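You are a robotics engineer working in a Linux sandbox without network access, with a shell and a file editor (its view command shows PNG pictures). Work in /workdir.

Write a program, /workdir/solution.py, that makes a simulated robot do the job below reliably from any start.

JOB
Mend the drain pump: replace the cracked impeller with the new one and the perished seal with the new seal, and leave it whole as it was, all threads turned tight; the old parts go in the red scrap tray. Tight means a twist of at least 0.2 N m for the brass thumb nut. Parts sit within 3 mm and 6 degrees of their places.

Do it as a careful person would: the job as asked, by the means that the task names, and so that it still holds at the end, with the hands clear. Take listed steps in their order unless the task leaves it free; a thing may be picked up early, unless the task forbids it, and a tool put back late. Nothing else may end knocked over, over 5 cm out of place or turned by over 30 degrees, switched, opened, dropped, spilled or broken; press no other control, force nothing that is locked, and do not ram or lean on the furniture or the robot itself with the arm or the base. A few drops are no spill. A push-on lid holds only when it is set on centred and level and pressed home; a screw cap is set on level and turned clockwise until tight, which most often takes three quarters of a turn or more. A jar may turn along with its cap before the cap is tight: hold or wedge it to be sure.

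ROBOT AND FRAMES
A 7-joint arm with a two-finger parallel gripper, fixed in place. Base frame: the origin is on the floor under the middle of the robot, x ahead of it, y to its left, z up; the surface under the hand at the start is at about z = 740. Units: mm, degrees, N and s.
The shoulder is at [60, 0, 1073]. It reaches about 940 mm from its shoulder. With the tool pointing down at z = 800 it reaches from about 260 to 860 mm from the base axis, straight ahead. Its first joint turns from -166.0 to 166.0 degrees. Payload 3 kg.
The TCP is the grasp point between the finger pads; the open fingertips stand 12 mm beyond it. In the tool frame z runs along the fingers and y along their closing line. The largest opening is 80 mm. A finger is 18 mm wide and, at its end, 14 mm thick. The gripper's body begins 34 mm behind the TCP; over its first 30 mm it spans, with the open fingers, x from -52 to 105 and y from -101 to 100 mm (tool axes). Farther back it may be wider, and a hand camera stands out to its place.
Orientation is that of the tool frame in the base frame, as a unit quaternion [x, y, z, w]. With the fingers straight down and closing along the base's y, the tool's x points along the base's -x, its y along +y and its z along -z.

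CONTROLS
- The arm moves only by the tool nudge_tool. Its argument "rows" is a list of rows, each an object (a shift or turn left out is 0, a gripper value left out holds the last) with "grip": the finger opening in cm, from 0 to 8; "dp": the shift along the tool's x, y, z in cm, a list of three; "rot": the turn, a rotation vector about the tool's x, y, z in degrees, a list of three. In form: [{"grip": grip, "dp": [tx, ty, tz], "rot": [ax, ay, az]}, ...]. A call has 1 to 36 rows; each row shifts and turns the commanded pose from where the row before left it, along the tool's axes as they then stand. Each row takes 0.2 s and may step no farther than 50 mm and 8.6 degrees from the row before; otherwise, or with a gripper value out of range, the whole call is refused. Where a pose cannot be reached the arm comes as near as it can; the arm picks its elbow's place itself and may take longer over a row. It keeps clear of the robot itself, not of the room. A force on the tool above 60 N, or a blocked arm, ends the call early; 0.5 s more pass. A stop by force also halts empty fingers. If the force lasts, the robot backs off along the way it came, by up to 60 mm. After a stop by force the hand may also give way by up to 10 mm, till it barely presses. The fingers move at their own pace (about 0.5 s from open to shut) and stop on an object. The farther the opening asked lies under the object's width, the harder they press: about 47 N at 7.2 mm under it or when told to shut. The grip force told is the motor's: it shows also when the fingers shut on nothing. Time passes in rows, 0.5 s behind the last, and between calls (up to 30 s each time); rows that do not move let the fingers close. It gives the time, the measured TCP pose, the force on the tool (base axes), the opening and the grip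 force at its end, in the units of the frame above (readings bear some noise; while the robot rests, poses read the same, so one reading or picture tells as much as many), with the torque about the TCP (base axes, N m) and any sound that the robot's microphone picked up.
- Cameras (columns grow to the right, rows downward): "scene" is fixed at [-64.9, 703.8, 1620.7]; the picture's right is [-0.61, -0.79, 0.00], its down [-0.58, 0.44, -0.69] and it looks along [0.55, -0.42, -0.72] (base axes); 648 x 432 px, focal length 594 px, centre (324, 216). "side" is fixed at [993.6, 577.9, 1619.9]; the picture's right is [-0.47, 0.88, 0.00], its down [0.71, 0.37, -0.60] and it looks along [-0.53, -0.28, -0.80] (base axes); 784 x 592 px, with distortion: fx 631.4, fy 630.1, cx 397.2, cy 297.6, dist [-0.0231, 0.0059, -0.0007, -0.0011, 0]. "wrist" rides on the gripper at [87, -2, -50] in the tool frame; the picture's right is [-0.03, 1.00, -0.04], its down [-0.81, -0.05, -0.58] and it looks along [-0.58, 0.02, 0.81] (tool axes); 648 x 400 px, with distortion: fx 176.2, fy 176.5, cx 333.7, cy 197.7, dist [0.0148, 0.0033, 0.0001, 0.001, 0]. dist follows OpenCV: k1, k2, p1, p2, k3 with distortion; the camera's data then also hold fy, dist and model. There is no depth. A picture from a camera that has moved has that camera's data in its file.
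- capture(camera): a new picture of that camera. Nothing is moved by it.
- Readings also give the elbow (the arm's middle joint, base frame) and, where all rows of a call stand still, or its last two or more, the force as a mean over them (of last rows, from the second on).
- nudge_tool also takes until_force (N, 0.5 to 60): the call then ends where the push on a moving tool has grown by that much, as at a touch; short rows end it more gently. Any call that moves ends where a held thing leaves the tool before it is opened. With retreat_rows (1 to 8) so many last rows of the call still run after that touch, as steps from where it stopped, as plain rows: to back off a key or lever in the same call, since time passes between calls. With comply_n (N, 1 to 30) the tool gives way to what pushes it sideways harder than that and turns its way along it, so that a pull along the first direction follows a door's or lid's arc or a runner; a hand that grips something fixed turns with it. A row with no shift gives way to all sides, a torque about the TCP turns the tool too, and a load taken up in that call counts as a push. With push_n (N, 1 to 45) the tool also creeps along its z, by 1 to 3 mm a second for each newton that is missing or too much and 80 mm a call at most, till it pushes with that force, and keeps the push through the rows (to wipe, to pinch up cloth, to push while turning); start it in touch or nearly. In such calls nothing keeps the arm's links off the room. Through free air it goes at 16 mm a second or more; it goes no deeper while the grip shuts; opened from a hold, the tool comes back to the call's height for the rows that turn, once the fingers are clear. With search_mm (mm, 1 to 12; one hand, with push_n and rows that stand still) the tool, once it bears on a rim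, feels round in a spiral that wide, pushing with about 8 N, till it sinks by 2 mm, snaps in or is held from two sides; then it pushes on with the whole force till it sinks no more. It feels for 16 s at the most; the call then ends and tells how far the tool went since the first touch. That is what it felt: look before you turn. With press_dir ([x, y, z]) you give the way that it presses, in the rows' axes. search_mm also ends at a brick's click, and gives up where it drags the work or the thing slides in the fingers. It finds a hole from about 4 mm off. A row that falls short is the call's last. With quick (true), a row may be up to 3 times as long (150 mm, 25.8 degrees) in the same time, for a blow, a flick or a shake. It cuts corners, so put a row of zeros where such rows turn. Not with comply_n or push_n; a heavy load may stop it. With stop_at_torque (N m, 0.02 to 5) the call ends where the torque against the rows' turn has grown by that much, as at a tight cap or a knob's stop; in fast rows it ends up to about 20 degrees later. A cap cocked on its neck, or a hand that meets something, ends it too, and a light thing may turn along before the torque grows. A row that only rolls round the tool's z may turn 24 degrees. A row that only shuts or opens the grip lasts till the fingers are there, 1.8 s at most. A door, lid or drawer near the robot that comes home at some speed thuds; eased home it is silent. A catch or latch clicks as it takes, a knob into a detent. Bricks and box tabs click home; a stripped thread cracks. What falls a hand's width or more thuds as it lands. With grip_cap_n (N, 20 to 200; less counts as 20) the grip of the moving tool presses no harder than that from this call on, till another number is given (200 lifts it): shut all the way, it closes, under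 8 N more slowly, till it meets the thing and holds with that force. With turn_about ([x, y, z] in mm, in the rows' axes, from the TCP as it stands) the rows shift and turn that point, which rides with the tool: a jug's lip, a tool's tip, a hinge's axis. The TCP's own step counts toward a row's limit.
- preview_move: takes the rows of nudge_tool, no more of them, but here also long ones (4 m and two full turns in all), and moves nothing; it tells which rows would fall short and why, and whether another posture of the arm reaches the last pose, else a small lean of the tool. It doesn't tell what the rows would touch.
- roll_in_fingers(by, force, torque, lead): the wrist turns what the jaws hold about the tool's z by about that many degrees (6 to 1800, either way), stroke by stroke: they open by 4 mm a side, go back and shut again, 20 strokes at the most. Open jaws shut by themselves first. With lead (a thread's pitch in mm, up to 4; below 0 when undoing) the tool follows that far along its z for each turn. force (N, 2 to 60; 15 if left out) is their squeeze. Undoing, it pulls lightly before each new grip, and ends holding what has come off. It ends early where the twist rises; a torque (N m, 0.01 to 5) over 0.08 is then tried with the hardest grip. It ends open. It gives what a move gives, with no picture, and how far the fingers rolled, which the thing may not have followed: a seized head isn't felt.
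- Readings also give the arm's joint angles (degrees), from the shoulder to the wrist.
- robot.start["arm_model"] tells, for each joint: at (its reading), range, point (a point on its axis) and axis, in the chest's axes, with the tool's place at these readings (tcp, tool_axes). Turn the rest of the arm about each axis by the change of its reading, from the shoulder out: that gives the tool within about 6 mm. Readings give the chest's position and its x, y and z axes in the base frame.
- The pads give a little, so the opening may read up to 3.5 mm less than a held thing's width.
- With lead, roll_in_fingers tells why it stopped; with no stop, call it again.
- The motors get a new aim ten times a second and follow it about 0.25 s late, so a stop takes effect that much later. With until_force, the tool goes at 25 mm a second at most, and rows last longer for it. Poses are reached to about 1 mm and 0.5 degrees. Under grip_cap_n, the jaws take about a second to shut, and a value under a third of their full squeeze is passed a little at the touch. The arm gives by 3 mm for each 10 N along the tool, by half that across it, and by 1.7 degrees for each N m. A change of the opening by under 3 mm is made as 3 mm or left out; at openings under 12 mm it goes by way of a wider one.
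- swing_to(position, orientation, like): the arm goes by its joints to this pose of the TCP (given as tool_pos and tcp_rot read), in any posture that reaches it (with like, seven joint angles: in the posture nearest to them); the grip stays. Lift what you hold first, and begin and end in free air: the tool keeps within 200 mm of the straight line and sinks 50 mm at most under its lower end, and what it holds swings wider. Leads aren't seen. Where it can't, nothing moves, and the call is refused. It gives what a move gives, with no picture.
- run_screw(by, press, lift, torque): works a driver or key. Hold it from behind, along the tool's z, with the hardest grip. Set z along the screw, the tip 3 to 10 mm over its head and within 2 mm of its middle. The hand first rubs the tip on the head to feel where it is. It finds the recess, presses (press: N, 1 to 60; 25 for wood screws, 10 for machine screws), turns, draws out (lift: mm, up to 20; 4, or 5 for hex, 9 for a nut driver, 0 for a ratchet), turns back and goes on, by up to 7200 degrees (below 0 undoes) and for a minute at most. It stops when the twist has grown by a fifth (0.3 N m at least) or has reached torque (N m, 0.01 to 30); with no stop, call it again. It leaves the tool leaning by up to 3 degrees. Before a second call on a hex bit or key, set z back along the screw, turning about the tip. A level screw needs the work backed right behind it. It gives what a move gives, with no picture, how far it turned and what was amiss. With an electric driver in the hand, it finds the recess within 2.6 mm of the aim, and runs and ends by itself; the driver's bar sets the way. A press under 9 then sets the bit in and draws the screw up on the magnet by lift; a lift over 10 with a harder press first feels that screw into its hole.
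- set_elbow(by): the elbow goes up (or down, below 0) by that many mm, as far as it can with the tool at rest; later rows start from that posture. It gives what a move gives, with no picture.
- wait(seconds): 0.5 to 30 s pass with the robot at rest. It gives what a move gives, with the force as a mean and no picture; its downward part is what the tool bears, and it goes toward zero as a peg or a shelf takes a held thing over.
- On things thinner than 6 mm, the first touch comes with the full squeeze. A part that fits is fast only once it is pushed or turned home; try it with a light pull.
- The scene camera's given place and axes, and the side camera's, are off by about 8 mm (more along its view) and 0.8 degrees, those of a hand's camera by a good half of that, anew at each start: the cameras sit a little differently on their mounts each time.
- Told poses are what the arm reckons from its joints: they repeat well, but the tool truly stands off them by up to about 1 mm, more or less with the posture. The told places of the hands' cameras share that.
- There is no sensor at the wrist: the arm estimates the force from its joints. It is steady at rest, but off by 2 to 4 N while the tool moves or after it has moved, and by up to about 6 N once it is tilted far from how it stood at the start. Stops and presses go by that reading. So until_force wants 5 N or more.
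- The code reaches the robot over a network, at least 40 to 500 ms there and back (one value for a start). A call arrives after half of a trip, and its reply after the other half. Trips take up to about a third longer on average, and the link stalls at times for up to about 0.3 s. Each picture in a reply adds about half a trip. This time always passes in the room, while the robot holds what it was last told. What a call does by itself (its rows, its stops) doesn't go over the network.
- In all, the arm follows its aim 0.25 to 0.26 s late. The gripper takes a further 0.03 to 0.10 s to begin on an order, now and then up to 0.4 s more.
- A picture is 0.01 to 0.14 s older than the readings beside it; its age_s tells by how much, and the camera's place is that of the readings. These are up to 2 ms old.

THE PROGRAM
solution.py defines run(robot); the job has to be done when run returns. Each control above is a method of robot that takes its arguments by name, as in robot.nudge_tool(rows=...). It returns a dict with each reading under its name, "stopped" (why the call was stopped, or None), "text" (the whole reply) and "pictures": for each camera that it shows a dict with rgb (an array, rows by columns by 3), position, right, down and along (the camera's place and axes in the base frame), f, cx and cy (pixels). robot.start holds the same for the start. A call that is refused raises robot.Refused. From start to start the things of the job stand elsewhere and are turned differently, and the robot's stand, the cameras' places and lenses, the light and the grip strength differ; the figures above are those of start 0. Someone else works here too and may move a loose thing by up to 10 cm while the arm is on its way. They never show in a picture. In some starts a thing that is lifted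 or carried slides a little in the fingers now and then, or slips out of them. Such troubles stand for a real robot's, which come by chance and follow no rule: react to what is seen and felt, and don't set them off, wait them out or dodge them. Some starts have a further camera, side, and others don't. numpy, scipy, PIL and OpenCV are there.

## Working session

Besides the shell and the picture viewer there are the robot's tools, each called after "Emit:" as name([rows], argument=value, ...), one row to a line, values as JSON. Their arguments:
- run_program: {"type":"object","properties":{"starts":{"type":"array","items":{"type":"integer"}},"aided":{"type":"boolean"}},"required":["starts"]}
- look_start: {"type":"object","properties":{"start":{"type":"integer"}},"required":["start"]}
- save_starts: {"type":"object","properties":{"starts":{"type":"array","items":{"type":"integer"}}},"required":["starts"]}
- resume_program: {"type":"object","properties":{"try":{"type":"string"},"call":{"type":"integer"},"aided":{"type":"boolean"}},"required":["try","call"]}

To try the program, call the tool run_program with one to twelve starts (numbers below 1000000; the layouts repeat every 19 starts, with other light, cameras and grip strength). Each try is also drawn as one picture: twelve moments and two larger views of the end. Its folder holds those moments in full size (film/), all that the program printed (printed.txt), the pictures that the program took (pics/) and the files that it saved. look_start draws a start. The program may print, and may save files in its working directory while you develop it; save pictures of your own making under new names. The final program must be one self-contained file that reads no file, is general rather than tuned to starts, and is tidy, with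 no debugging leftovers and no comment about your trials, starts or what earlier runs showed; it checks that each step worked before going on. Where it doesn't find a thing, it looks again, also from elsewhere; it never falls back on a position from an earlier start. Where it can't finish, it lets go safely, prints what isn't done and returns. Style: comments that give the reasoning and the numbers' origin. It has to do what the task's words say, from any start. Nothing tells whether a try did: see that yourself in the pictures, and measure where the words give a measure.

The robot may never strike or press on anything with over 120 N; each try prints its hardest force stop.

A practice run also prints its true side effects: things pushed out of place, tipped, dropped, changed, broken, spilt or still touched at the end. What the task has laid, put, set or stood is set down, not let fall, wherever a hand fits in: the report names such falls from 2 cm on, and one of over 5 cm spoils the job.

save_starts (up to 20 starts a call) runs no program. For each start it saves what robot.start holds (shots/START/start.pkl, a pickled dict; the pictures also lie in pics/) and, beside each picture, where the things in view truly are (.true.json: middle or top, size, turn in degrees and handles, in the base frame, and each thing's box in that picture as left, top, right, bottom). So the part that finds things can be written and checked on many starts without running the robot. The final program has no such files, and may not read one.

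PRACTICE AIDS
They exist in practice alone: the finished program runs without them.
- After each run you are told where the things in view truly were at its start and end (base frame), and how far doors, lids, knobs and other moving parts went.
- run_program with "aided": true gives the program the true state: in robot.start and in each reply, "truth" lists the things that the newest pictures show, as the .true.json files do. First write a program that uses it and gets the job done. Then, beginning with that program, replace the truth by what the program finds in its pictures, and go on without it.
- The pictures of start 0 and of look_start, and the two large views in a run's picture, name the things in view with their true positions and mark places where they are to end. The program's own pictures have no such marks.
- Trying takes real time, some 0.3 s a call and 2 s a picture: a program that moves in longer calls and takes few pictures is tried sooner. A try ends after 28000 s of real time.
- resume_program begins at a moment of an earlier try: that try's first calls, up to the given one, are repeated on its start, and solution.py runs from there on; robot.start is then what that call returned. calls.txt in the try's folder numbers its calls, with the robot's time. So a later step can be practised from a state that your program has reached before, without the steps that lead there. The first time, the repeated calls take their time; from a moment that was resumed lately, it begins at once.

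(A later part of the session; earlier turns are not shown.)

```bash
cd /workdir && cat src/70_job.py
```

```text
# ---------------------------------------------------------------------------------------------
# The job
# ---------------------------------------------------------------------------------------------

class Mender(Worker):

    # --- taking stock

    def lookouts(self):
        """Places to look at from above: round where the scene camera looks, then farther afield."""
        scene = self.robot.start["pictures"]["scene"]
        eye, along = np.array(scene["position"]), np.array(scene["along"])
        middle = np.clip(bearing(eye + along * (TABLE_GUESS - eye[2]) / along[2]), -45, 45)
        side = 1 if bearing(self.arm.tcp) > middle else -1
        for reach, way in ((550, 25), (550, 0), (550, -25), (400, -12), (400, 18), (600, 45),
                           (740, 25), (740, 0), (740, -25), (600, -45)):
            yield at(SHOULDER, 0) + reach * heading(middle + side * way)

    def take_stock(self):
        lookouts = self.lookouts()
        views = [self.look_from_above(next(lookouts)) for _ in range(3)]

        def look_for(name, find):
            while (found := find()) is None:
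                place = next(lookouts, None)
                if place is None:
                    raise Failed(f"the {name} can't be found")
                views.append(self.look_from_above(place))
            return found

        views.append(self.look_from_above(look_for("pump", lambda: self.find_pump(views))))
        self.pump = look_for("pump", lambda: self.find_pump(views))
        self.measure_pump(views)
        self.name_parts(self.pump[SIZE])

        def around(step):
            return Plan([view.tcp for view in views], 350, step)

        views.append(self.look_from_above(look_for("tray", lambda: find_tray(views, around(3), self.table, 0.6)).middle))
        self.tray = look_for("tray", lambda: find_tray(views[-1:], around(3), self.table) or find_tray(views, around(3), self.table))
        seal, impeller = self.new_seal, self.new_impeller
        seal.pose = look_for(seal.name, lambda: self.find_part(seal, views, around(2), self.table + RAIL_TOP))
        views.append(self.look_from_above(seal.pose))
        self.board = find_board(views, seal.pose[:3], self.table)
        self.map_bench(views)
        impeller.pose = look_for(impeller.name, lambda: self.find_part(impeller, views, around(2), self.table + 2))
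        views.append(self.look_from_above(impeller.pose))
        self.map_bench(views)

    def measure_pump(self, views):
        """Finds the pump's pose and size, and with them the camera's true mount.

        Rolling the hand over the pump swings the mount's error round, which tells it from the pump's
        place. No roll does that for the height, so the spout's top is touched.
        """
        arm, doubt, way = self.arm, np.array([10, 10, 10, 5, 0, 0, 0.04]), bearing(self.pump)
        self.pump = PUMP.fit(views, self.pump, doubt, slide=10, calibrate=True)
        self.travel(self.on_pump(0, SPOUT_TOP) + 110 * UP - 25 * heading(way), way)
        views = views + [self.look()]
        self.pump = PUMP.fit(views, self.pump, doubt, slide=12, calibrate=True)
        for twist in (-60, 50, 160):
            self.glide(self.on_pump(0, SPOUT_TOP) + 35 * UP, way + twist, step=20)
            views.append(self.look())
        self.pump = PUMP.fit(views, self.pump, doubt, slide=16, calibrate=True)
        top = self.on_pump(0, SPOUT_TOP) + TIP * UP
        arm.jaws(16)                    # both fingertips over the spout's wall
        self.glide(top + 10 * UP, way)
        if not self.feel_down(top[2] - 10, expected=top[2] + 1):
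            raise Failed("the pump isn't where it was seen")
        self.mount[2] -= arm.tcp[2] - top[2]
        self.pump[2] += arm.tcp[2] - top[2]
        for view in views:
            view.clear = view.clear_of_hand()
        for _ in range(2):              # the foot's height hangs on the size, and the size on the height
            self.pump = PUMP.fit(views, self.pump, doubt * (1, 1, 0, 1, 1, 1, 1), calibrate=True)
            self.table = self.pump[2] = arm.tcp[2] - TIP - SPOUT_TOP * self.pump[SIZE]

    def name_parts(self, size):
        # The fingers widen upwards and the spout stands close by, so a nut is held high up.
        self.nuts = [Part("thumb nut", NUT, size, 14.5, 17, 27.8, 9.5, NUT_SEAT, stud) for stud in (-STUD, STUD)]
        self.cover = Part("cover", COVER, size, 69, 40, 32, 22, COVER_SEAT)
        self.old_impeller, self.new_impeller = (Part(name, IMPELLER, size, 21, 35, 13, 14.5, IMPELLER_SEAT)
                                                for name in ("cracked impeller", "new impeller"))
        # Pinched across, the old seal would jam on its lip: it is taken by its wall, above the 3 mm lip.
        self.old_seal = Part("perished seal", SEAL, size, 29, SEAL_HEIGHT, 4.5, 3.4, SHOULDER_TOP, side=26.4)
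        self.new_seal = Part("new seal", BLUE_SEAL, size, 29, SEAL_HEIGHT, 58, 9.0, SHOULDER_TOP)
        self.scraps = [self.old_impeller, self.old_seal]
        self.parts = [*self.nuts, self.cover, *self.scraps, self.new_impeller, self.new_seal]

    # --- over the pump

    def hover(self, part, height, yaw):
        """Brings the hand to where it would hold the part's foot at that height over its seat, and looks."""
        self.travel(self.on_pump(part.stud, height) + part.grip * UP, yaw)
        self.check_hold()
        return self.follow_pump()

    def proud(self, part):
        """Feels with the fingertips how much higher the part's top stands than when it is seated."""
        arm = self.arm
        top = self.seat_of(part)[:3] + (part.height + part.mark + TIP) * UP
        self.glide(top + (12 if part.pose is None else 30) * UP, step=15)       # one that fell may stand high
        arm.jaws((2 * part.radius if part.ring else part.width) - 17)       # each tip, 14 mm thick, over its rim
        self.feel_down(top[2] - 6, expected=top[2] + 0.5)
        height = arm.tcp[2] - top[2]
        self.rise(6)
        return height

    def wring(self, z, force):
        """Works the held impeller along its shaft to that height, twisting it to and fro.

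        The fit may hold harder than the pump weighs; friction spent on the twist lets a light pull
        or push do. The arm is a spring of about 2 N/mm that also bends sideways under load,
        which would cock the impeller, so each stroke gives way to the side.
        """
        arm, rest, yaw = self.arm, self.arm.force, self.arm.yaw
        way, heights = np.sign(z - arm.tcp[2]), []
        for stroke in range(30):
            load = arm.force - rest
            shift = at(np.clip(0.15 * load, -1, 1), np.clip((way * force + load[2]) / 2.5, -5, 5))
            arm.send(arm.rows_to(arm.aim + shift) + arm.rows_rolling(arm.yaw - yaw + 35 * (-1) ** stroke), free=False)
            heights.append(way * arm.tcp[2])
            if heights[-1] > way * z or (stroke > 4 and heights[-1] < heights[-3] + 0.3):
                break
        arm.send(arm.rows_rolling(arm.yaw - yaw) + arm.rows_to(arm.tcp, step=5), free=False)

    def lift_off(self, part, height, aside):
        """Tries to draw a part, which stands that high over its seat, straight up."""
        arm, pose, yaw = self.arm, self.seat_of(part), self.arm.yaw
        pose[2] += part.mark + height
        grip = part.grip_place(pose, yaw) + aside * heading(yaw + 90)
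        arm.jaws(part.open)
        self.settle(at(grip, pose[2] + part.height + TIP + 5), tool_axes(pose, yaw))
        self.feel_down(grip[2])
        if arm.tcp[2] < grip[2] + 1.5 and self.take_hold(part, pose):
            if part.shape is IMPELLER:
                self.wring(grip[2] - height + 17, 9)
            # Under a harder pull the pump, which weighs 20 to 25 N, would come along.
            stop = arm.send(arm.rows_to_height(grip[2] - height + 33, 4), until_force=14)
            self.check_hold()
            if not stop or "left the tool" in stop:
                return
            self.rise(-5, step=3)
            self.held, part.pose = None, pose
        arm.jaws(part.open)

    def take_off(self, part, aside):
        """Tries to take a part off its seat, and tells whether it was felt there at all."""
        seat = self.seat_of(part)
        grip = seat[:3] + part.grip * UP
        if part.shape is NUT:
            yaw = self.stroke(grip)[0]
        elif part.shape is IMPELLER:
            yaw = self.best_yaw(grip, spare=35)
        else:
            yaw = self.best_yaw(grip, self.grip_line(part, seat))
        self.hover(part, part.seat + 40, yaw)
        height = self.proud(part)
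        if not -2.5 < height < (15 if part.shape is IMPELLER else THREAD + 2):
            part.pose = seat
            return False
        if part.pose is None and not part.mark and height < 2:
            part.mark, height = height, 0.0
        if part.shape is NUT:
            self.undo_nut(part, height)
        else:
            self.lift_off(part, height, aside)
        return True

    def is_home(self, part):
        """Whether a loose part lies where it belongs: scrap in the tray, or the new seal on the lip."""
        if part in self.scraps:
            return part.pose[2] < self.table + TRAY_RIM and inside(self.tray, *part.pose[:2], 3 - part.radius)
        return part.soft and np.linalg.norm((part.pose - self.seat_of(part))[:3]) < 5

    def gather(self, part):
        """Picks up a part that was just spotted, or else gets it to stand so that the next try can."""
        pose = part.pose
        if self.is_on_base(pose) and part.shape is not COVER:
            return self.draw_out(part)
        self.pick_up(part)
        if not self.held:               # next time from another side, and with its neighbours out of the way
            part.yaw = bearing(pose) + (self.arm.yaw - bearing(pose) + 70) % 180
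            for other in self.lying(part):
                if apart(other.pose, pose) < other.radius + part.open / 2 + 20 and not other.ring:
                    self.bring(other, self.scrap if other in self.scraps else self.park)
        elif part not in self.scraps and not part.soft:
            # Taken off the pump's top, or at full stretch with the hand leaning, it may sit askew in the fingers.
            if pose[2] > self.table + 50 or self.arm.lean.any():
                self.park()
            elif is_tumbled(pose):
                self.stand_up(axes_of(pose)[:, 2])

    def fetch(self, part):
        """Gets the part in hand, from its seat or from wherever it lies, unless it has fallen where it belongs."""
        for aside in (0, -0.8, 0.8, 0, -1.4, 0, 0, 0):  # a finger has but 1 mm of play inside the old seal
            over_seat = part.pose is None or apart(part.pose, self.seat_of(part)) < 3
            if part.soft or not (over_seat and self.take_off(part, aside * part.ring)):
                self.seek(part)
                if self.is_home(part):
                    return
                self.gather(part)
            if self.held:
                return
        raise Failed(f"the {part.name} can't be taken")

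    def bring(self, part, put):
        """Fetches the part and puts it in place with `put`; after a slip it begins again."""
        for _ in range(6):
            try:
                self.fetch(part)
                return put()
            except Lost as trouble:
                print(f"Trying again, as {trouble}.")
        raise Failed(f"the {part.name} can't be put in place")

    def line_up(self, entry, yaw):
        """Holds the part over its seat, its foot just above the height `entry`; gives the TCP's height when seated."""
        arm, part = self.arm, self.held
        view = self.hover(part, entry + 14, yaw)
        pose, (seen, likeness) = self.held_pose(), self.see_held(view)
        # The cover's holes show it to 0.3 mm. Smaller parts show less exactly than the grip placed them,
        # most of all along the line of sight, so the picture only counts if they have plainly slid.
        shift, sight = seen[:3] - pose[:3], pose[:3] - view.pose()[0]
        aside = np.linalg.norm(np.cross(shift, sight)) / np.linalg.norm(sight)
        if likeness > 0.2 and (part.shape is COVER or aside > 2 or np.linalg.norm(shift) > 6):
            pose = seen
        seat = self.seat_of(part)
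        twist = turn(wrap(seat[YAW] - pose[YAW], 180) * UP * (part.shape is COVER))
        target = seat[:3] + twist @ (arm.tcp - pose[:3])
        self.settle(target + ((entry - part.seat) * seat[SIZE] + 6) * UP, twist @ arm.axes,
                    0.25 if part.shape is IMPELLER else 0.45)
        return target[2]

    def slip_on(self, entry, yaw, rest, push, slack=0.0):
        """Lowers the held part onto its shaft or studs until it is within `rest` of its seat.

        If it bears on their ends it feels for the hole; having been felt to sink in, it may stand higher by `slack`.
        """
        arm, part = self.arm, self.held
        for search in (3, 5):
            seated = self.line_up(entry, yaw)
            self.feel_down(seated - 4, expected=seated + rest, force=5)
            limit, before = seated + rest, np.inf
            while limit < arm.tcp[2] < before - 1.5:
                before = arm.tcp[2]
                arm.send([{}] * 5, free=False, push_n=push, search_mm=search)
                arm.take_aim()
                self.check_hold()
                self.feel_down(seated - 4, expected=seated + rest + slack, force=5)
                limit = seated + rest + slack * (arm.tcp[2] < before - 1.5)
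            if arm.tcp[2] <= limit:
                return seated
            self.rise(30, step=5)
        self.park()                     # stood on the table and taken anew, it sits straight in the fingers again
        raise Lost(f"the {part.name} wouldn't go on")

    # --- the nuts

    def stroke(self, place):
        """The widest range of yaws, a quarter turn at least, in which the hand swings clear of everything."""
        yaws = bearing(place) + np.arange(TWIST[0], TWIST[1] + 1, 6)
        gaps = self.bench.clearances(place, yaws)
        runs, _ = ndimage.label(gaps >= min(8, ndimage.minimum_filter1d(gaps, 16, mode="constant", cval=-1e3).max()))
        longest = yaws[runs == 1 + np.bincount(runs)[1:].argmax()]
        return longest[0], longest[-1]

    def follow_stud(self):
        """Jaws that hold a nut on its stud draw the arm aside, which shows along their line where the stud truly is."""
        if self.held:
            line = heading(self.arm.yaw + 90)
            self.pump[:3] += 0.6 * line * (line @ (self.arm.tcp - self.seat_of(self.held)[:3]))

    def regrip(self, nut, raised, yaw):
        """Opens, swings round to that yaw high enough to pass the spout, and grips the nut on its stud."""
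        self.follow_stud()
        arm, pose, self.held = self.arm, self.seat_of(nut), None
        pose[2] += raised
        grip = pose[:3] + nut.grip * UP
        self.move(lambda: [jaw_row(nut.width + 7)] + arm.rows_to(grip + 12 * UP) + arm.rows_rolling(arm.yaw - yaw)
                  + arm.rows_to(grip, tool_axes(grip, yaw), 6))
        if not self.take_hold(nut, pose):
            arm.jaws(nut.open)
            nut.pose = pose
            raise Lost("the thumb nut isn't on its stud")
        self.follow_stud()

    def undo_nut(self, nut, turns):
        """Unscrews a nut that is already undone by so many turns, and lifts it off."""
        arm = self.arm
        first, last = self.stroke(self.seat_of(nut)[:3] + nut.grip * UP)
        while turns < 2 * THREAD:
            self.regrip(nut, min(turns, THREAD), first)
            arm.send(arm.rows_rolling(first - last, (last - first) / 360 * UP) + [{}], free=False)
            turns += (arm.yaw - first) / 360
            if turns > THREAD - 1:
                # A light pull: the arm gives while the thread holds, and follows once the nut is free.
                before = arm.tcp[2]
                arm.send(arm.rows_to_height(before + 3.5) + [{}], free=False)
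                if arm.tcp[2] > before + 2 and not arm.send(arm.rows_to_height(before + 18, 4), until_force=9):
                    return self.check_hold()
                self.check_hold()
        raise Failed("a thumb nut won't come off")

    def do_up_nut(self):
        arm, nut = self.arm, self.held
        first, last = self.stroke(self.seat_of(nut)[:3] + nut.grip * UP)
        self.slip_on(STUD_TOP, np.clip(arm.yaw, first, last), THREAD + 3, 5)
        raised, stop = THREAD * self.pump[SIZE], None
        while raised > -THREAD:
            self.regrip(nut, max(raised, 0), last)
            # The 0.2 N m wanted, and 0.15 that a reading may be off; less once the pads must be slipping.
            torque = 0.35 if raised > -2 else 0.25
            # A twist felt in a fast stroke only counts if the nut also bears it slowly, with a fresh grip.
            if stop and arm.send(arm.rows_rolling(48, step=4), free=False, stop_at_torque=torque):
                break
            angle = arm.yaw - first
            rows = arm.rows_rolling(angle, -np.clip(raised, 0, angle / 360) * UP) + [{}]
            stop = arm.send(rows, free=False, stop_at_torque=torque)
            raised -= max(last - arm.yaw, 60) / 360
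        self.let_go()
        if self.proud(nut) > 2:
            raise Lost("the thumb nut has jammed short of the cover")
        self.rise(25)
        if raised <= -THREAD:
            self.unsure.append("the fingers slipped on a thumb nut before it was felt to be tight")

    # --- the steps

    def open_pump(self):
        for nut, left in zip(self.nuts, (NUT.shifted(STUD, NUT_SEAT), Shape())):
            self.bring(nut, self.park)
            self.pump_shape = BODY + COVER.shifted(0, COVER_SEAT) + left
        self.bring(self.cover, self.park)
        self.pump_shape = BODY

    def check_tray(self):
        """The tray is loose, so it is looked at again before and after anything is taken there."""
        views = []
        for shift in (0, 120, -120):
            views.append(self.look_from_above(at(self.tray.middle, 0) + shift * heading(bearing(self.tray.middle) + 90)))
            tray = find_tray(views, Plan([self.tray.middle], 280, 3), self.table)
            if tray:
                self.tray = tray
                return
        raise Failed("the tray can't be found")

    def scrap(self):
        """The impeller goes into the tray's nearest corner. That leaves its length to the seal and the fingers."""
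        tray, part, middle = self.tray, self.held, at(self.tray.middle, self.table + TRAY_FLOOR)
        if not part:
            return
        corner = at(self.old_impeller.pose if part.ring else SHOULDER, 0) - middle
        along, across = (way * np.sign(way @ corner) for way in (heading(tray.yaw), heading(tray.yaw + 90)))
        if part.ring:
            place = middle - 12 * along - (tray.width / 2 - 50) * across
        else:
            place = middle + (tray.length / 2 - 37) * along + (tray.width / 2 - 39) * across
        self.set_down(place, self.best_yaw(place + part.grip * UP, tray.yaw + 90 if part.ring else bearing(place)))
        self.arm.jaws(70)
        if self.spot(part, part.pose, [self.look()]) is None:
            raise Lost(f"the {part.name} doesn't show in the tray")

    def scrap_old_parts(self):
        """The seal comes out while the shaft is bare, as a finger has to go inside it."""
        self.check_tray()
        for part in self.scraps:
            try:
                for _ in range(3):
                    self.bring(part, self.scrap)
                    self.check_tray()
                    if self.is_home(part):
                        break
                else:
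                    raise Failed(f"the {part.name} doesn't show in the tray")
            except Failed as trouble:
                if part.pose is None or apart(part.pose, self.pump) < 60:
                    raise
                self.unsure.append(str(trouble))        # once off the pump, it doesn't hinder the rest
        self.new_impeller.mark, self.new_seal.mark = self.old_impeller.mark, self.old_seal.mark

    def fit_impeller(self):
        arm, impeller = self.arm, self.held
        # Its vanes stand as the old one's did, if the wrist gets there with room to twist.
        yaw = self.best_yaw(self.on_pump(0, STUD_TOP), self.pump[YAW] - impeller.in_hand[1], 35, IMPELLER.period)
        seated = self.slip_on(SHAFT_TOP, yaw, (SHAFT_TOP - IMPELLER_SEAT) * self.pump[SIZE] - 2, 12, slack=1)
        for push in (20, 28, 36):
            arm.send(arm.rows_to(arm.aim, tool_axes(arm.aim, yaw)) + [{}], free=False)
            self.wring(seated + 0.3, push)
            self.let_go()
            pose = self.seat_of(impeller)
            pose[2] += (height := self.proud(impeller))
            self.rise(20)
            if abs(height) < 1:
                return
            arm.jaws(impeller.open)
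            self.follow_pump()
            self.settle(at(self.pump, arm.aim[2] - 15), tool_axes(self.pump, yaw))
            if self.feel_down(pose[2] + impeller.grip) or not self.take_hold(impeller, pose):
                impeller.pose = pose
                raise Lost("the new impeller isn't on its shaft")
            seated = arm.tcp[2] - height - 1
        self.let_go()
        raise Failed("the new impeller won't go home")

    def fit_seal(self):
        """Lays the seal on the lip. It has 0.6 mm of play there, so the jaws nudge it to the middle until it drops."""
        arm, seal = self.arm, self.new_seal
        yaw = self.best_yaw(self.on_pump(0, STUD_TOP), self.pump[YAW], 50)
        if self.held:
            self.line_up(STUD_TOP - 10, yaw)
        else:
            arm.jaws(seal.open + 4)
            self.hover(seal, STUD_TOP, yaw)
        z, off = self.seat_of(seal)[2] + seal.mark + TIP + 1.2, 0 * UP
        for _ in range(5):
            self.feel_down(z)
            arm.jaws(seal.open)
            self.held, seal.pose = None, self.seat_of(seal)
            if arm.tcp[2] > z + 3:
                raise Lost("the new seal lies askew")
            seen = []
            for twist in (-45, 45):     # the studs leave no room for fingers on their own line
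                place = at(self.pump[:3] - 0.7 * off / max(np.linalg.norm(off), 1), z)
                self.glide(place, yaw + twist)
                self.settle(place, tool_axes(place, yaw + twist))
                arm.send([jaw_row(seal.width - 0.8), {}, jaw_row(seal.open)])
                view = self.follow_pump()
                pose = BLUE_SEAL.fit([view], self.seat_of(seal), (3, 3, 2, 0, 3, 3, 0), slide=6)
                seen.append((*(pose - self.pump)[:2], BLUE_SEAL.likeness([view], pose)))
            off, likeness = at(np.mean(seen, 0), 0), np.mean(seen, 0)[2]
            self.rise(16)
            if likeness < 0.1:
                raise Lost("the new seal isn't on the pump")
            seal.pose = None
            if self.proud(seal) < 1.3 and np.linalg.norm(off) < 1.3:       # riding on the lip, it stands 3 mm high
                return self.rise(25)
            arm.jaws(seal.open + 4)
        raise Failed("the new seal won't seat")

    def close_pump(self):
        self.bring(self.cover, self.fit_cover)
        self.pump_shape = BODY + COVER.shifted(0, COVER_SEAT)
        for nut in self.nuts:
            self.bring(nut, self.do_up_nut)
            self.pump_shape += NUT.shifted(nut.stud, NUT_SEAT)

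    def fit_cover(self):
        # The same way round as it came off, if the wrist gets there.
        first = bearing(self.pump) + TWIST[0]
        yaw = first + (self.pump[YAW] - self.cover.in_hand[1] - first) % 360
        self.slip_on(STUD_TOP, yaw if yaw < bearing(self.pump) + TWIST[1] else yaw - 180, 1.8, 8)
        self.let_go()
        self.rise(35)

    def stand_clear(self):
        """Puts down what is still held and lifts the hand."""
        try:
            if self.held:
                self.park()
        except Failed:
            self.held = None
        self.arm.jaws(self.arm.opening + 6)
        self.glide(at(self.arm.aim, self.table + HIGH))


def run(robot):
    mender = Mender(robot)
    steps = [("finding the pump, the spares and the tray", mender.take_stock),
             ("taking off the nuts and the cover", mender.open_pump),
             ("scrapping the old impeller and seal", mender.scrap_old_parts),
             ("fitting the new impeller", lambda: mender.bring(mender.new_impeller, mender.fit_impeller)),
             ("fitting the new seal", lambda: mender.bring(mender.new_seal, mender.fit_seal)),
             ("refitting the cover and tightening the nuts", mender.close_pump)]
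    try:
        while steps:
            steps[0][1]()
            del steps[0]
        print("; ".join(["The pump is put together with its new parts"] + mender.unsure) + ".")
    except (Failed, robot.Refused) as trouble:
        print(f"Stopped, as {trouble}. Not done: {'; '.join(name for name, _ in steps)}.")
        mender.arm.take_aim()
    try:
        mender.stand_clear()
    except (Failed, robot.Refused) as trouble:
        print(f"The hand may not be clear, as {trouble}.")
```

```bash
cd /workdir && cat src/60_hand.py
```

```text
# ---------------------------------------------------------------------------------------------
# Finding, fetching and carrying
# ---------------------------------------------------------------------------------------------

HIGH = TALL + 50        # TCP heights over the table at which a held part clears everything,
LOW = 175.0             # and at which it clears the pump
TWIST = (-95, 193)      # yaws, from the bearing, that leave the last joint some 20 degrees to spare
# How far the numbers of a pose may be off: for a thing first found, known to stand there, or fallen on the pump.
FOUND = np.array([6, 6, 5, 8, 0, 0, 0.0])
STANDING = np.array([4, 4, 0, 4, 0, 0, 0.0])
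FALLEN = np.array([5, 5, 6, 6, 8, 8, 0.0])


class Worker:
    def __init__(self, robot):
        self.robot, self.arm = robot, Arm(robot)
        self.mount = np.zeros(6)
        self.table = TABLE_GUESS
        self.pump, self.pump_shape = None, PUMP
        self.bench = self.tray = self.board = self.held = None
        self.parts, self.unsure = [], []

    # --- moving

    def move(self, make_rows, free=True):
        """Runs a move to its end. The robot also stops for a seal that merely sags, so it then looks and goes on."""
        for _ in range(4):
            stop = self.arm.send(make_rows(), free)
            if not stop:
                return
            if "left the tool" in stop:
                self.check_hold()
            elif "fell short" in stop:
                self.arm.raise_elbow()
            else:
                break
        raise Blocked(f"the arm stopped: {stop}")

    def path(self, place, count):
        """Points on the way to a place, on an arc round the shoulder so as to stay within reach."""
        ends = [(apart(p, SHOULDER), bearing(p), p[2]) for p in (self.arm.aim, place)]
        return np.array([at(SHOULDER, z) + reach * heading(way) for reach, way, z in np.linspace(*ends, count + 1)])

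    def rows_gliding(self, place, yaw, lean=0 * UP, step=40.0):
        arm = self.arm
        length = np.linalg.norm(np.diff(self.path(place, 10), axis=0), axis=1).max() * 10
        count, rows = int(np.ceil(max(length / step, 1))), []
        # A roll on the spot is three times as fast. It is done where a part that slips can't fall on the pump.
        roll = np.sign(arm.yaw - yaw) * max(abs(yaw - arm.yaw) - 8 * count + 1, 0)
        roll *= abs(roll) > 16 and not (arm.lean.any() or lean_of(tool_axes(place, yaw, lean)).any())
        roll_last = roll and self.held and apart(place, self.pump) > apart(arm.aim, self.pump)
        if roll and not roll_last:
            rows += arm.rows_rolling(roll)
        start, end = np.r_[arm.yaw, arm.lean], np.r_[yaw + (roll if roll_last else 0), lean]
        count = max(count, int(np.ceil(np.linalg.norm(end - start) / 8)))
        for point, angles in zip(self.path(place, count)[1:], np.linspace(start, end, count + 1)[1:]):
            rows += arm.rows_to(point, tool_axes(point, angles[0], angles[1:]), 48)
        return rows + (arm.rows_rolling(roll) if roll_last else [])

    def glide(self, place, yaw=None, lean=0 * UP, step=40.0):
        yaw = self.arm.yaw if yaw is None else yaw
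        self.move(lambda: self.rows_gliding(place, yaw, lean, step))

    def rise(self, by, step=40.0):
        self.glide(self.arm.aim + by * UP, step=step)

    def travel(self, place, yaw, lean=0 * UP):
        """Up, across and down. It stays low, where a part that slips falls least, unless something tall is near."""
        arm, bench = self.arm, self.bench
        if not self.held:
            arm.raise_elbow()
        yaws = np.linspace(arm.yaw, yaw, 2 + int(abs(yaw - arm.yaw) / 15))
        near_tall = not bench or any(bench.clearances(at(point, self.table + LOW), yaws).min() < 22
                                     for point in self.path(place, 12))
        z = max(self.table + (HIGH if near_tall else LOW), place[2], arm.aim[2])
        tight = bench and bench.clearances(place, [yaw])[0] < 5

        def rows():
            rows, pause = [], [{}] * (1 + near_tall)    # the arm lags, and would cut the corners
            if apart(place, arm.aim) > 8 or abs(yaw - arm.yaw) > 10:
                if z > arm.aim[2] + 3:
                    rows += self.rows_gliding(at(arm.aim, z), arm.yaw) + pause
                rows += self.rows_gliding(at(place, z), yaw, lean) + pause
            return rows + self.rows_gliding(at(place, arm.aim[2]) if tight else place, yaw, lean)

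        self.move(rows)
        if tight and self.feel_down(place[2]):
            raise Blocked("something is in the hand's way")

    def settle(self, place, axes, allowed=0.25):
        """The arm ends a move some 0.5 mm off and drops smaller shifts: go off and back until it reads right."""
        arm = self.arm
        self.move(lambda: arm.rows_to(place, axes, 12))
        for more in (0, 0, 0.05, 0.05, 0.15, 0.25, 0.35):
            if apart(arm.tcp, place) <= allowed + more:
                return
            self.move(lambda: arm.rows_to(place + (1.5, 1.5, 0)) + arm.rows_to(place, axes) + [{}])

    def feel_down(self, z, expected=None, force=6.0):
        """Lowers the tool to z and tells whether it touched on the way. A touch above `expected` is tried twice."""
        arm = self.arm
        for _ in range(5):
            before = arm.tcp[2]
            stop = arm.send(arm.rows_to_height(z, 2.5), free=False, until_force=force)
            if not stop:
                return False
            if "left the tool" in stop:
                self.check_hold()
            elif arm.tcp[2] < (z if expected is None else expected) + 1.5 or arm.tcp[2] > before - 1:
                break
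        return True

    def best_yaw(self, place, along=None, spare=0, period=180, part=None):
        """The yaw, free or `along` a line, with most room to turn by `spare`, or for the fingers round a lying part.

        Among good ones it takes the nearest, or the one with which the part was set down.
        """
        arm, bench = self.arm, self.bench
        first, last = bearing(place) + TWIST[0] + spare, bearing(place) + TWIST[1] - spare
        yaws = np.arange(first, last, 5) if along is None else np.arange(first + (along - first) % period, last, period)
        liked = arm.yaw if self.held else (arm.yaw - bearing(arm.aim) + 20) / 2 + bearing(place)
        gaps = np.min([bench.clearances(place, yaws + share * spare) for share in (-1, -0.5, 0, 0.5, 1)], 0)
        gaps = np.minimum(gaps, 30)
        if part:
            liked = liked if part.yaw is None else part.yaw
            fingers = [[place + (part.open / 2 + 7) * heading(yaw + side) for side in (-90, 90)] for yaw in yaws]
            room = bench.room(max(place[2] - TIP - self.table, 1), self.lying(part))
            gaps += 2 * np.clip(bench.plan.read(room, fingers).min(1), 0, 16)
        return yaws[np.argmax(gaps - 0.05 * abs(yaws - liked))]

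    # --- looking

    def look(self):
        arm = self.arm
        return View(self.robot.capture(camera="wrist")["pictures"]["wrist"], arm.tcp, arm.axes, arm.opening, self.mount)

    def look_from_above(self, place):
        """Leaning back by 28 degrees points the camera nearly straight down; the place shows just above the fingers."""
        way, reach = bearing(place), np.interp(apart(place, SHOULDER), (380, 560, 900), (470, 645, 770))
        self.travel(at(SHOULDER, self.table + HIGH) + reach * heading(way), way, -28 * heading(way))
        if self.arm.opening < 78:
            self.arm.jaws(80)
        return self.look()

    def on_pump(self, x, z):
        return placed((x, 0, z), self.pump)

    def seat_of(self, part):
        return pose_of(self.on_pump(part.stud, part.seat), self.pump[YAW], self.pump[SIZE])

    def lying(self, but=None):
        return [part for part in self.parts if part.pose is not None and part is not but]

    def find_pump(self, views):
        """The pump's likeliest pose in views from above, or None."""
        size = 0.97 if self.pump is None else self.pump[SIZE]
        doubt = (10, 10, 8, 5, 0, 0, 0.04) if self.pump is None else STANDING * 2
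        poses = self.pump_shape.search(views, Plan([view.tcp for view in views], 330, 4), self.table, size, 4)
        poses = [self.pump_shape.fit(views, pose, doubt, slide=8) for pose in poses]
        scores = [self.pump_shape.likeness(views, pose) for pose in poses]
        # The pump scores about 0.4; the board or the tray, taken for its base, about 0.2.
        return poses[np.argmax(scores)] if max(scores, default=0) > 0.27 else None

    def follow_pump(self):
        """Looks at the pump from close by, as it stands free and work on it shifts it a little."""
        for _ in range(3):
            view = self.look()
            pose = self.pump_shape.fit([view], self.pump, STANDING, slide=6)
            if self.pump_shape.likeness([view], pose) > 0.22:
                self.pump = pose
                return view
            back, yaw = local(self.arm.aim, self.pump), self.arm.yaw
            self.glide(at(self.arm.aim, self.table + HIGH))
            pose = self.find_pump([self.look()])
            if pose is not None:
                pose[YAW] = self.pump[YAW] + wrap(pose[YAW] - self.pump[YAW], 180)
                self.pump = pose
                self.travel(placed(back, pose), yaw)
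        raise Failed("the pump can't be made out")

    def find_part(self, part, views, plan, z, ruled_out=()):
        """The part's likeliest pose at about that height, or None."""
        best, on_pump = None, z > self.table + 50
        best_score = part.least * (0.4 if part.shape is NUT else 1)     # anything of brass is worth a closer look
        others = [self.seat_of(other) if other.pose is None else other.pose for other in self.parts
                  if other is not part and (other.pose is not None or other.shape is NUT)]
        for pose in part.shape.search(views, plan, z, self.pump[SIZE], 8):
            pose = part.shape.fit(views, pose, FALLEN if on_pump else FOUND, slide=2)
            if apart(pose, SHOULDER) > 920 or any(np.linalg.norm((pose - p)[:3]) < 15 for p in [*others, *ruled_out]):
                continue
            score = part.shape.likeness(views, pose)
            if self.bench:              # labels, lids and floor tiles have round marks too
                unfit = (self.bench.heights == TALL) | ~self.bench.top
                score -= 0.2 * self.bench.plan.read(unfit, circle_round(pose[:3], [part.radius + 15])).mean()
                if part.pose is not None:       # one not seen before is itself on the map, as an unknown thing
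                    score -= self.bench.plan.read(unfit, circle_round(pose[:3], [part.radius / 2])).mean()
            if score > best_score and (on_pump or apart(pose, self.pump) > 45):
                best, best_score = pose, score
        return best

    def pump_patch(self, length=180, width=130):
        return Patch(self.pump[:2], length * self.pump[SIZE], width * self.pump[SIZE], self.pump[YAW], 1)

    def is_on_base(self, pose):
        return pose[2] < self.table + 50 and inside(self.pump_patch(), *pose[:2], 10)

    def stands(self):
        """The flat things on the table, each with the heights of its floor and of its top."""
        stands = (self.tray, TRAY_FLOOR, TRAY_RIM), (self.board, BOARD_TOP, RAIL_TOP), (self.pump_patch(), BASE, BASE)
        return [stand for stand in stands if stand[0]]

    def map_bench(self, views):
        places = [self.pump, self.tray.middle] + [part.pose for part in self.lying()]
        bench = self.bench = Bench(views, places, self.table, self.pump_shape, self.pump)
        x, y, size = bench.plan.x, bench.plan.y, self.pump[SIZE]
        for patch, _, top in self.stands():
            bench.name(inside(patch, x, y, 3), inside(patch, x, y, 22), top)
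        # The pump from above: motor and coils, the outlet (on either side), the housing, and the ears.
        for length, width, top in ((*MOTOR, 50), (24, 124, 72), (66, 66, SPOUT_TOP), (142, 32, SPOUT_TOP)):
            bench.name(inside(self.pump_patch(length, width), x, y, 3), bench.plan.distance(self.pump) < 120, top * size)
        for part in self.lying():
            near = bench.plan.distance(part.pose) < part.radius + 18
            bench.name(near, near, 0)
        bench.drop_specks()

    def bare_room(self, but=None):
        """For each cell of the bench, how far it is to anything but bare table."""
        bare = self.bench.plan.step * ndimage.distance_transform_edt(self.bench.bare & self.bench.top)
        return np.minimum(bare, self.bench.room(1, self.lying(but)))

    def find_stray(self, part, views):
        """The place with the most edges on what was bare table, for a part that doesn't lie as it should."""
        points = self.bench.plan.points(self.table)
        edges = sum(sample(blur(np.maximum(view.slope - 3 * view.grain, 0) * view.clear, 5), view.project(points + 12 * UP))
                    for view in views)
        edges *= (self.bare_room(part) > 30) & (self.bench.room(LOW) > 80) & (self.bench.plan.distance(part.pose) < 200)
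        return pose_of(points[np.unravel_index(edges.argmax(), edges.shape)], 0, self.pump[SIZE])

    def guesses(self, part):
        """Where a part may lie: as last known, then wherever views from more and more sides show something like it."""
        last, views, tried = part.pose, [], []
        if not self.is_on_base(last):
            yield last
        for side, spread, margin in ((90, 90, 200), (0, 150, 300), (90, 280, 500)):
            views += [self.look_from_above(last[:3] + way * spread * heading(bearing(last) + side)) for way in (1, -1)]
            levels = [(Plan([last], margin, 2), self.table + 4)] * 2
            if apart(last, self.pump) < 100:
                levels += [(Plan([self.pump], 70, 2), self.on_pump(0, part.seat + up)[2]) for up in (4, 18)]
            for plan, z in levels:
                pose = self.find_part(part, views, plan, z, tried)
                if pose is not None:
                    pose[YAW] = last[YAW] + wrap(pose[YAW] - last[YAW], part.shape.period or 360)
                    tried.append(pose)
                    yield pose
            if part.shape in TUMBLES:
                yield self.find_stray(part, views)

    def spot(self, part, pose, views):
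        """The part's pose by views from close by, if it lies about there; else None."""
        middle = placed(12 * UP, pose)
        upright, doubt = pose_of(middle - 12 * pose[SIZE] * UP, pose[YAW], pose[SIZE]), FALLEN
        if pose[2] < self.table + 50:
            doubt = STANDING + (0, 0, 2 * part.ring, 0, 0, 0, 0)        # a seal may lie across a rail;
            if not part.ring:                                           # else the floor is known better than seen
                floors = [floor for patch, floor, _ in self.stands() if inside(patch, *middle[:2], 0)]
                upright[2] = self.table + max(floors, default=0)
        fits = [part.shape.fit(views, upright, doubt, slide=10)]
        # The pump's top is full of round edges: only a nut, which has its colour too, is told there in any pose.
        among_rings = doubt is FALLEN and part.shape is IMPELLER
        if part.shape.likeness(views, fits[0]) < 1.5 * part.least and not among_rings:
            doubt = (6, 6, doubt[2], 8, 12, 12, 0)
            fits += [part.shape.fit(views, tumbled, doubt, slide=14) for tumbled in part.tumbled_poses(upright)]
        scores = [part.shape.likeness(views, fit) - 0.03 * is_tumbled(fit) for fit in fits]
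        return fits[np.argmax(scores)] if max(scores) > part.least + 0.08 * among_rings else None

    def seek(self, part):
        """Finds a loose part, and leaves the open hand over it, turned for the grip."""
        arm = self.arm
        for pose in self.guesses(part):
            views = []
            while pose is not None:
                grip, line = part.grip_place(pose, arm.yaw), self.grip_line(part, pose)
                ready = apart(grip, arm.aim) < 12 + part.side and (line is None or abs(wrap(line - arm.yaw, 180)) < 8)
                if len(views) > 2 or (ready and len(views) > is_tumbled(pose)):
                    part.pose = pose
                    return
                over, yaw = at(pose if part.side else grip, grip[2] + 38), self.best_yaw(grip, line, part=part)
                if self.is_on_base(pose):       # over the pump's top, looking in under its ears
                    over[2] = self.table + STUD_TOP + 25
                    yaw = bearing(over) + np.clip(wrap(angle_of(self.pump - pose) - bearing(over) - 45) + 45, *TWIST)
                try:
                    self.travel(over, yaw)
                except Blocked:
                    break
                arm.jaws(max(part.open, 50))
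                views.append(self.look())
                pose = self.spot(part, pose, views)
        raise Failed(f"the {part.name} can't be found or reached")

    # --- holding

    def jaws_on(self, part):
        return max(part.width - 4.5, part.shut + 1) < self.arm.opening < part.width + (2 if part.ring else 4)

    def take_hold(self, part, pose):
        """Shuts the fingers on the part standing at that pose; tells whether they met it."""
        arm = self.arm
        arm.jaws(part.shut)
        if not part.soft and not self.jaws_on(part):
            return False
        foot = (pose[:3] - arm.tcp) @ arm.axes
        foot[1] = -part.side            # the jaws centre what they close on
        self.held, part.pose, part.in_hand = part, None, (foot, pose[YAW] - arm.yaw)
        return True

    def held_pose(self):
        foot, yaw = self.held.in_hand
        pose = pose_of(self.arm.tcp + self.arm.axes @ foot, self.arm.yaw + yaw, self.pump[SIZE])
        pose[TILT] = np.cross(self.arm.lean, UP)[:2]
        return pose

    def see_held(self, view):
        """The held part's pose in that view, and how well it shows."""
        shape = self.held.shape
        pose = shape.fit([view], self.held_pose(), (2, 2, 3, 3, 3, 3, 0), slide=8)
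        return pose, shape.likeness([view], pose)

    def check_hold(self):
        """A part that has slipped out is taken to have fallen straight down."""
        part = self.held
        if part and (self.see_held(self.look())[1] < 0.14 if part.soft else self.arm.opening < part.shut + 1):
            pose, seat = self.held_pose(), self.seat_of(part)
            place = seat[:3] + 6 * UP if apart(pose, seat) < 15 else at(pose, self.table)
            part.pose, self.held = pose_of(place, pose[YAW], pose[SIZE]), None
            raise Lost(f"the {part.name} slipped from the fingers")

    def let_go(self):
        self.arm.jaws(self.held.open)
        self.held = None

    def grip_line(self, part, pose):
        """The line that the camera must look along for a grip on the part at that pose, if any."""
        if part.shape is COVER:         # both ears in view
            return pose[YAW] + 90
        if pose[2] > self.table + 50:   # fingers beside the studs and the spout
            return self.pump[YAW]
        if is_tumbled(pose) and axes_of(pose)[2, 2] > -0.9:                     # across its axis
            return angle_of(pose[TILT]) + 90
        if part.ring and self.board and inside(self.board, *pose[:2], 0):       # fingers beside the rails
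            return self.board.yaw
        return None

    def pick_up(self, part):
        """Takes the part that was just spotted under the hand, unless a finger comes down on it or the jaws miss it."""
        arm, pose = self.arm, part.pose
        grip = part.grip_place(pose, arm.yaw)
        above = at(grip, max(arm.aim[2] - 10, grip[2] + 25))
        arm.jaws(part.open)
        self.settle(above, tool_axes(above, arm.yaw), 0.5)
        if self.feel_down(grip[2], expected=grip[2] + 3):
            if arm.tcp[2] > grip[2] + 0.5 * part.depth:
                return
            self.rise(1.2)
        if self.take_hold(part, pose):
            self.rise(25, step=6)
            self.check_hold()
        else:
            arm.jaws(part.open)

    def draw_out(self, part):
        """Draws a part off the pump's base. Only a hand that slides in under the ears, leaning, gets at it there."""
        arm, pose = self.arm, part.pose
        pads = pose[:3] + TIP * UP if part.ring else part.grip_place(pose, 0) - 7 * UP
        wide = 2 * part.radius + 8

        def room(yaw):
            way, across = heading(yaw), heading(yaw + 90)
            tips = np.array([pads - 9 * way + side * (wide / 2 + out) * across for side in (-1, 1) for out in (0, 14)])
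            gap = min(self.bench.clearances(pads + out * way + 5 * UP, [yaw], -45)[0] for out in (5, 45, 85))
            return (min(gap, 10) - 10 * inside(self.pump_patch(*MOTOR), tips[:, 0], tips[:, 1], 0).sum()
                    + 8 * way @ heading(angle_of(pose - self.pump)) - 15 * (abs(yaw - (part.yaw or 1e3)) < 20))

        yaw = part.yaw = max(bearing(pads) + np.arange(*TWIST, 8), key=room)
        grip, out = pads + 5 * (heading(yaw) + UP), 80 * heading(yaw)
        arm.jaws(wide)
        self.travel(at(grip + out, self.table + LOW), yaw, -45 * heading(yaw))
        if not self.feel_down(grip[2]):
            arm.send(arm.rows_to(grip, step=4), free=False, until_force=7)
            arm.jaws(part.radius * part.ring)
            if part.ring or arm.opening > 5:
                part.pose, part.yaw = pose_of(at(pose[:3] + out, self.table), pose[YAW], pose[SIZE]), None
            arm.send(arm.rows_to_height(grip[2] + 2) + arm.rows_to(arm.aim + out, step=5), free=False, until_force=9)
            self.feel_down(max(grip[2] - BASE, self.table + 17))
            arm.jaws(wide)
            self.glide(at(grip + out, grip[2] + 5), lean=arm.lean, step=10)
        self.glide(at(arm.aim, self.table + LOW), lean=arm.lean)

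    def set_down(self, place, yaw):
        """Stands the held part on the surface at that place, by touch."""
        part = self.held
        grip = place - tool_axes(place, yaw) @ part.in_hand[0]
        self.travel(grip + 45 * UP, yaw)
        self.check_hold()
        self.glide(grip + 18 * UP, yaw, step=12)
        if not self.feel_down(grip[2] - 10, expected=grip[2] + 1):
            raise Failed(f"there is nothing to stand the {part.name} on")
        part.pose = pose_of(at(self.held_pose(), place[2]), self.held_pose()[YAW], self.pump[SIZE])
        part.yaw = yaw
        self.let_go()
        self.rise(38, step=15)

    def free_place(self, part, to_lean=False):
        """Bare table near the hand, with room for the part, the hand and the forearm, or even to lean in."""
        bench, plan = self.bench, self.bench.plan
        reach, tall = plan.distance(SHOULDER), bench.room(LOW)

        def short(room, wanted):
            return np.maximum(wanted - room, 0)

        def farther(room, by):
            spokes = (plan.points(0)[..., :2] - SHOULDER) / np.maximum(reach, 1)[..., None]
            return plan.read(room, plan.points(0)[..., :2] + by * spokes)

        cost = (plan.distance(self.arm.aim) + plan.distance(self.pump) + 30 * short(self.bare_room(), part.radius + 35)
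                + 30 * short(bench.room(45), 130) + 4 * short(bench.room(45), 155) + 8 * short(tall, 200) + 3 * short(farther(tall, -230), 130)
                + 30 * short(reach, 380) + 30 * short(590 if to_lean else 760, reach))
        if to_lean:     # the camera comes down 110 mm nearer the robot, then the hand leans out as far beyond
            cost += 30 * (short(farther(self.bare_room(), -100), 50) + short(farther(self.bare_room(), 60), 90)
                          + short(farther(bench.room(100), 140), 130))
        return plan.points(self.table)[np.unravel_index(cost.argmin(), cost.shape)]

    def park(self):
        place = self.free_place(self.held)
        self.set_down(place, self.best_yaw(place + self.held.grip * UP))

    def stand_up(self, top):
        """Turns the held part, whose top points that way, towards upright; it falls the rest by itself.

        With the fingers on the table, the camera's side can lean down by 22 degrees and the other side by 48.
        A nut on its head needs more than that to tip onto its side, so it is let go 10 mm higher.
        """
        arm, part, on_head = self.arm, self.held, top[2] < -0.9
        first, last = (-48, 22) if top @ heading(arm.yaw) > 0.3 else (22, -57 if on_head else -48)
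        place = self.free_place(part, to_lean=True)
        yaw, low = bearing(place), self.table + 17      # the fingertips' corners reach 15 mm from the TCP
        self.travel(at(place, low + 30), yaw)
        self.feel_down(self.table + TIP, expected=low + 6)
        self.let_go()
        part.pose = pose_of(place, 0, self.pump[SIZE])
        for angle, z, opening in ((first, low, part.shut), (last, low + 10 * on_head, part.open)):
            self.glide(at(arm.aim, low + 30), lean=arm.lean)
            lean = angle * heading(yaw)
            self.glide(at(place - 7 * tool_axes(place, yaw, lean)[:, 2], low + 30), yaw, lean)
            self.feel_down(z)
            arm.jaws(opening)
        self.glide(at(arm.aim, low + 55), lean=arm.lean)
        self.glide(arm.aim)
```

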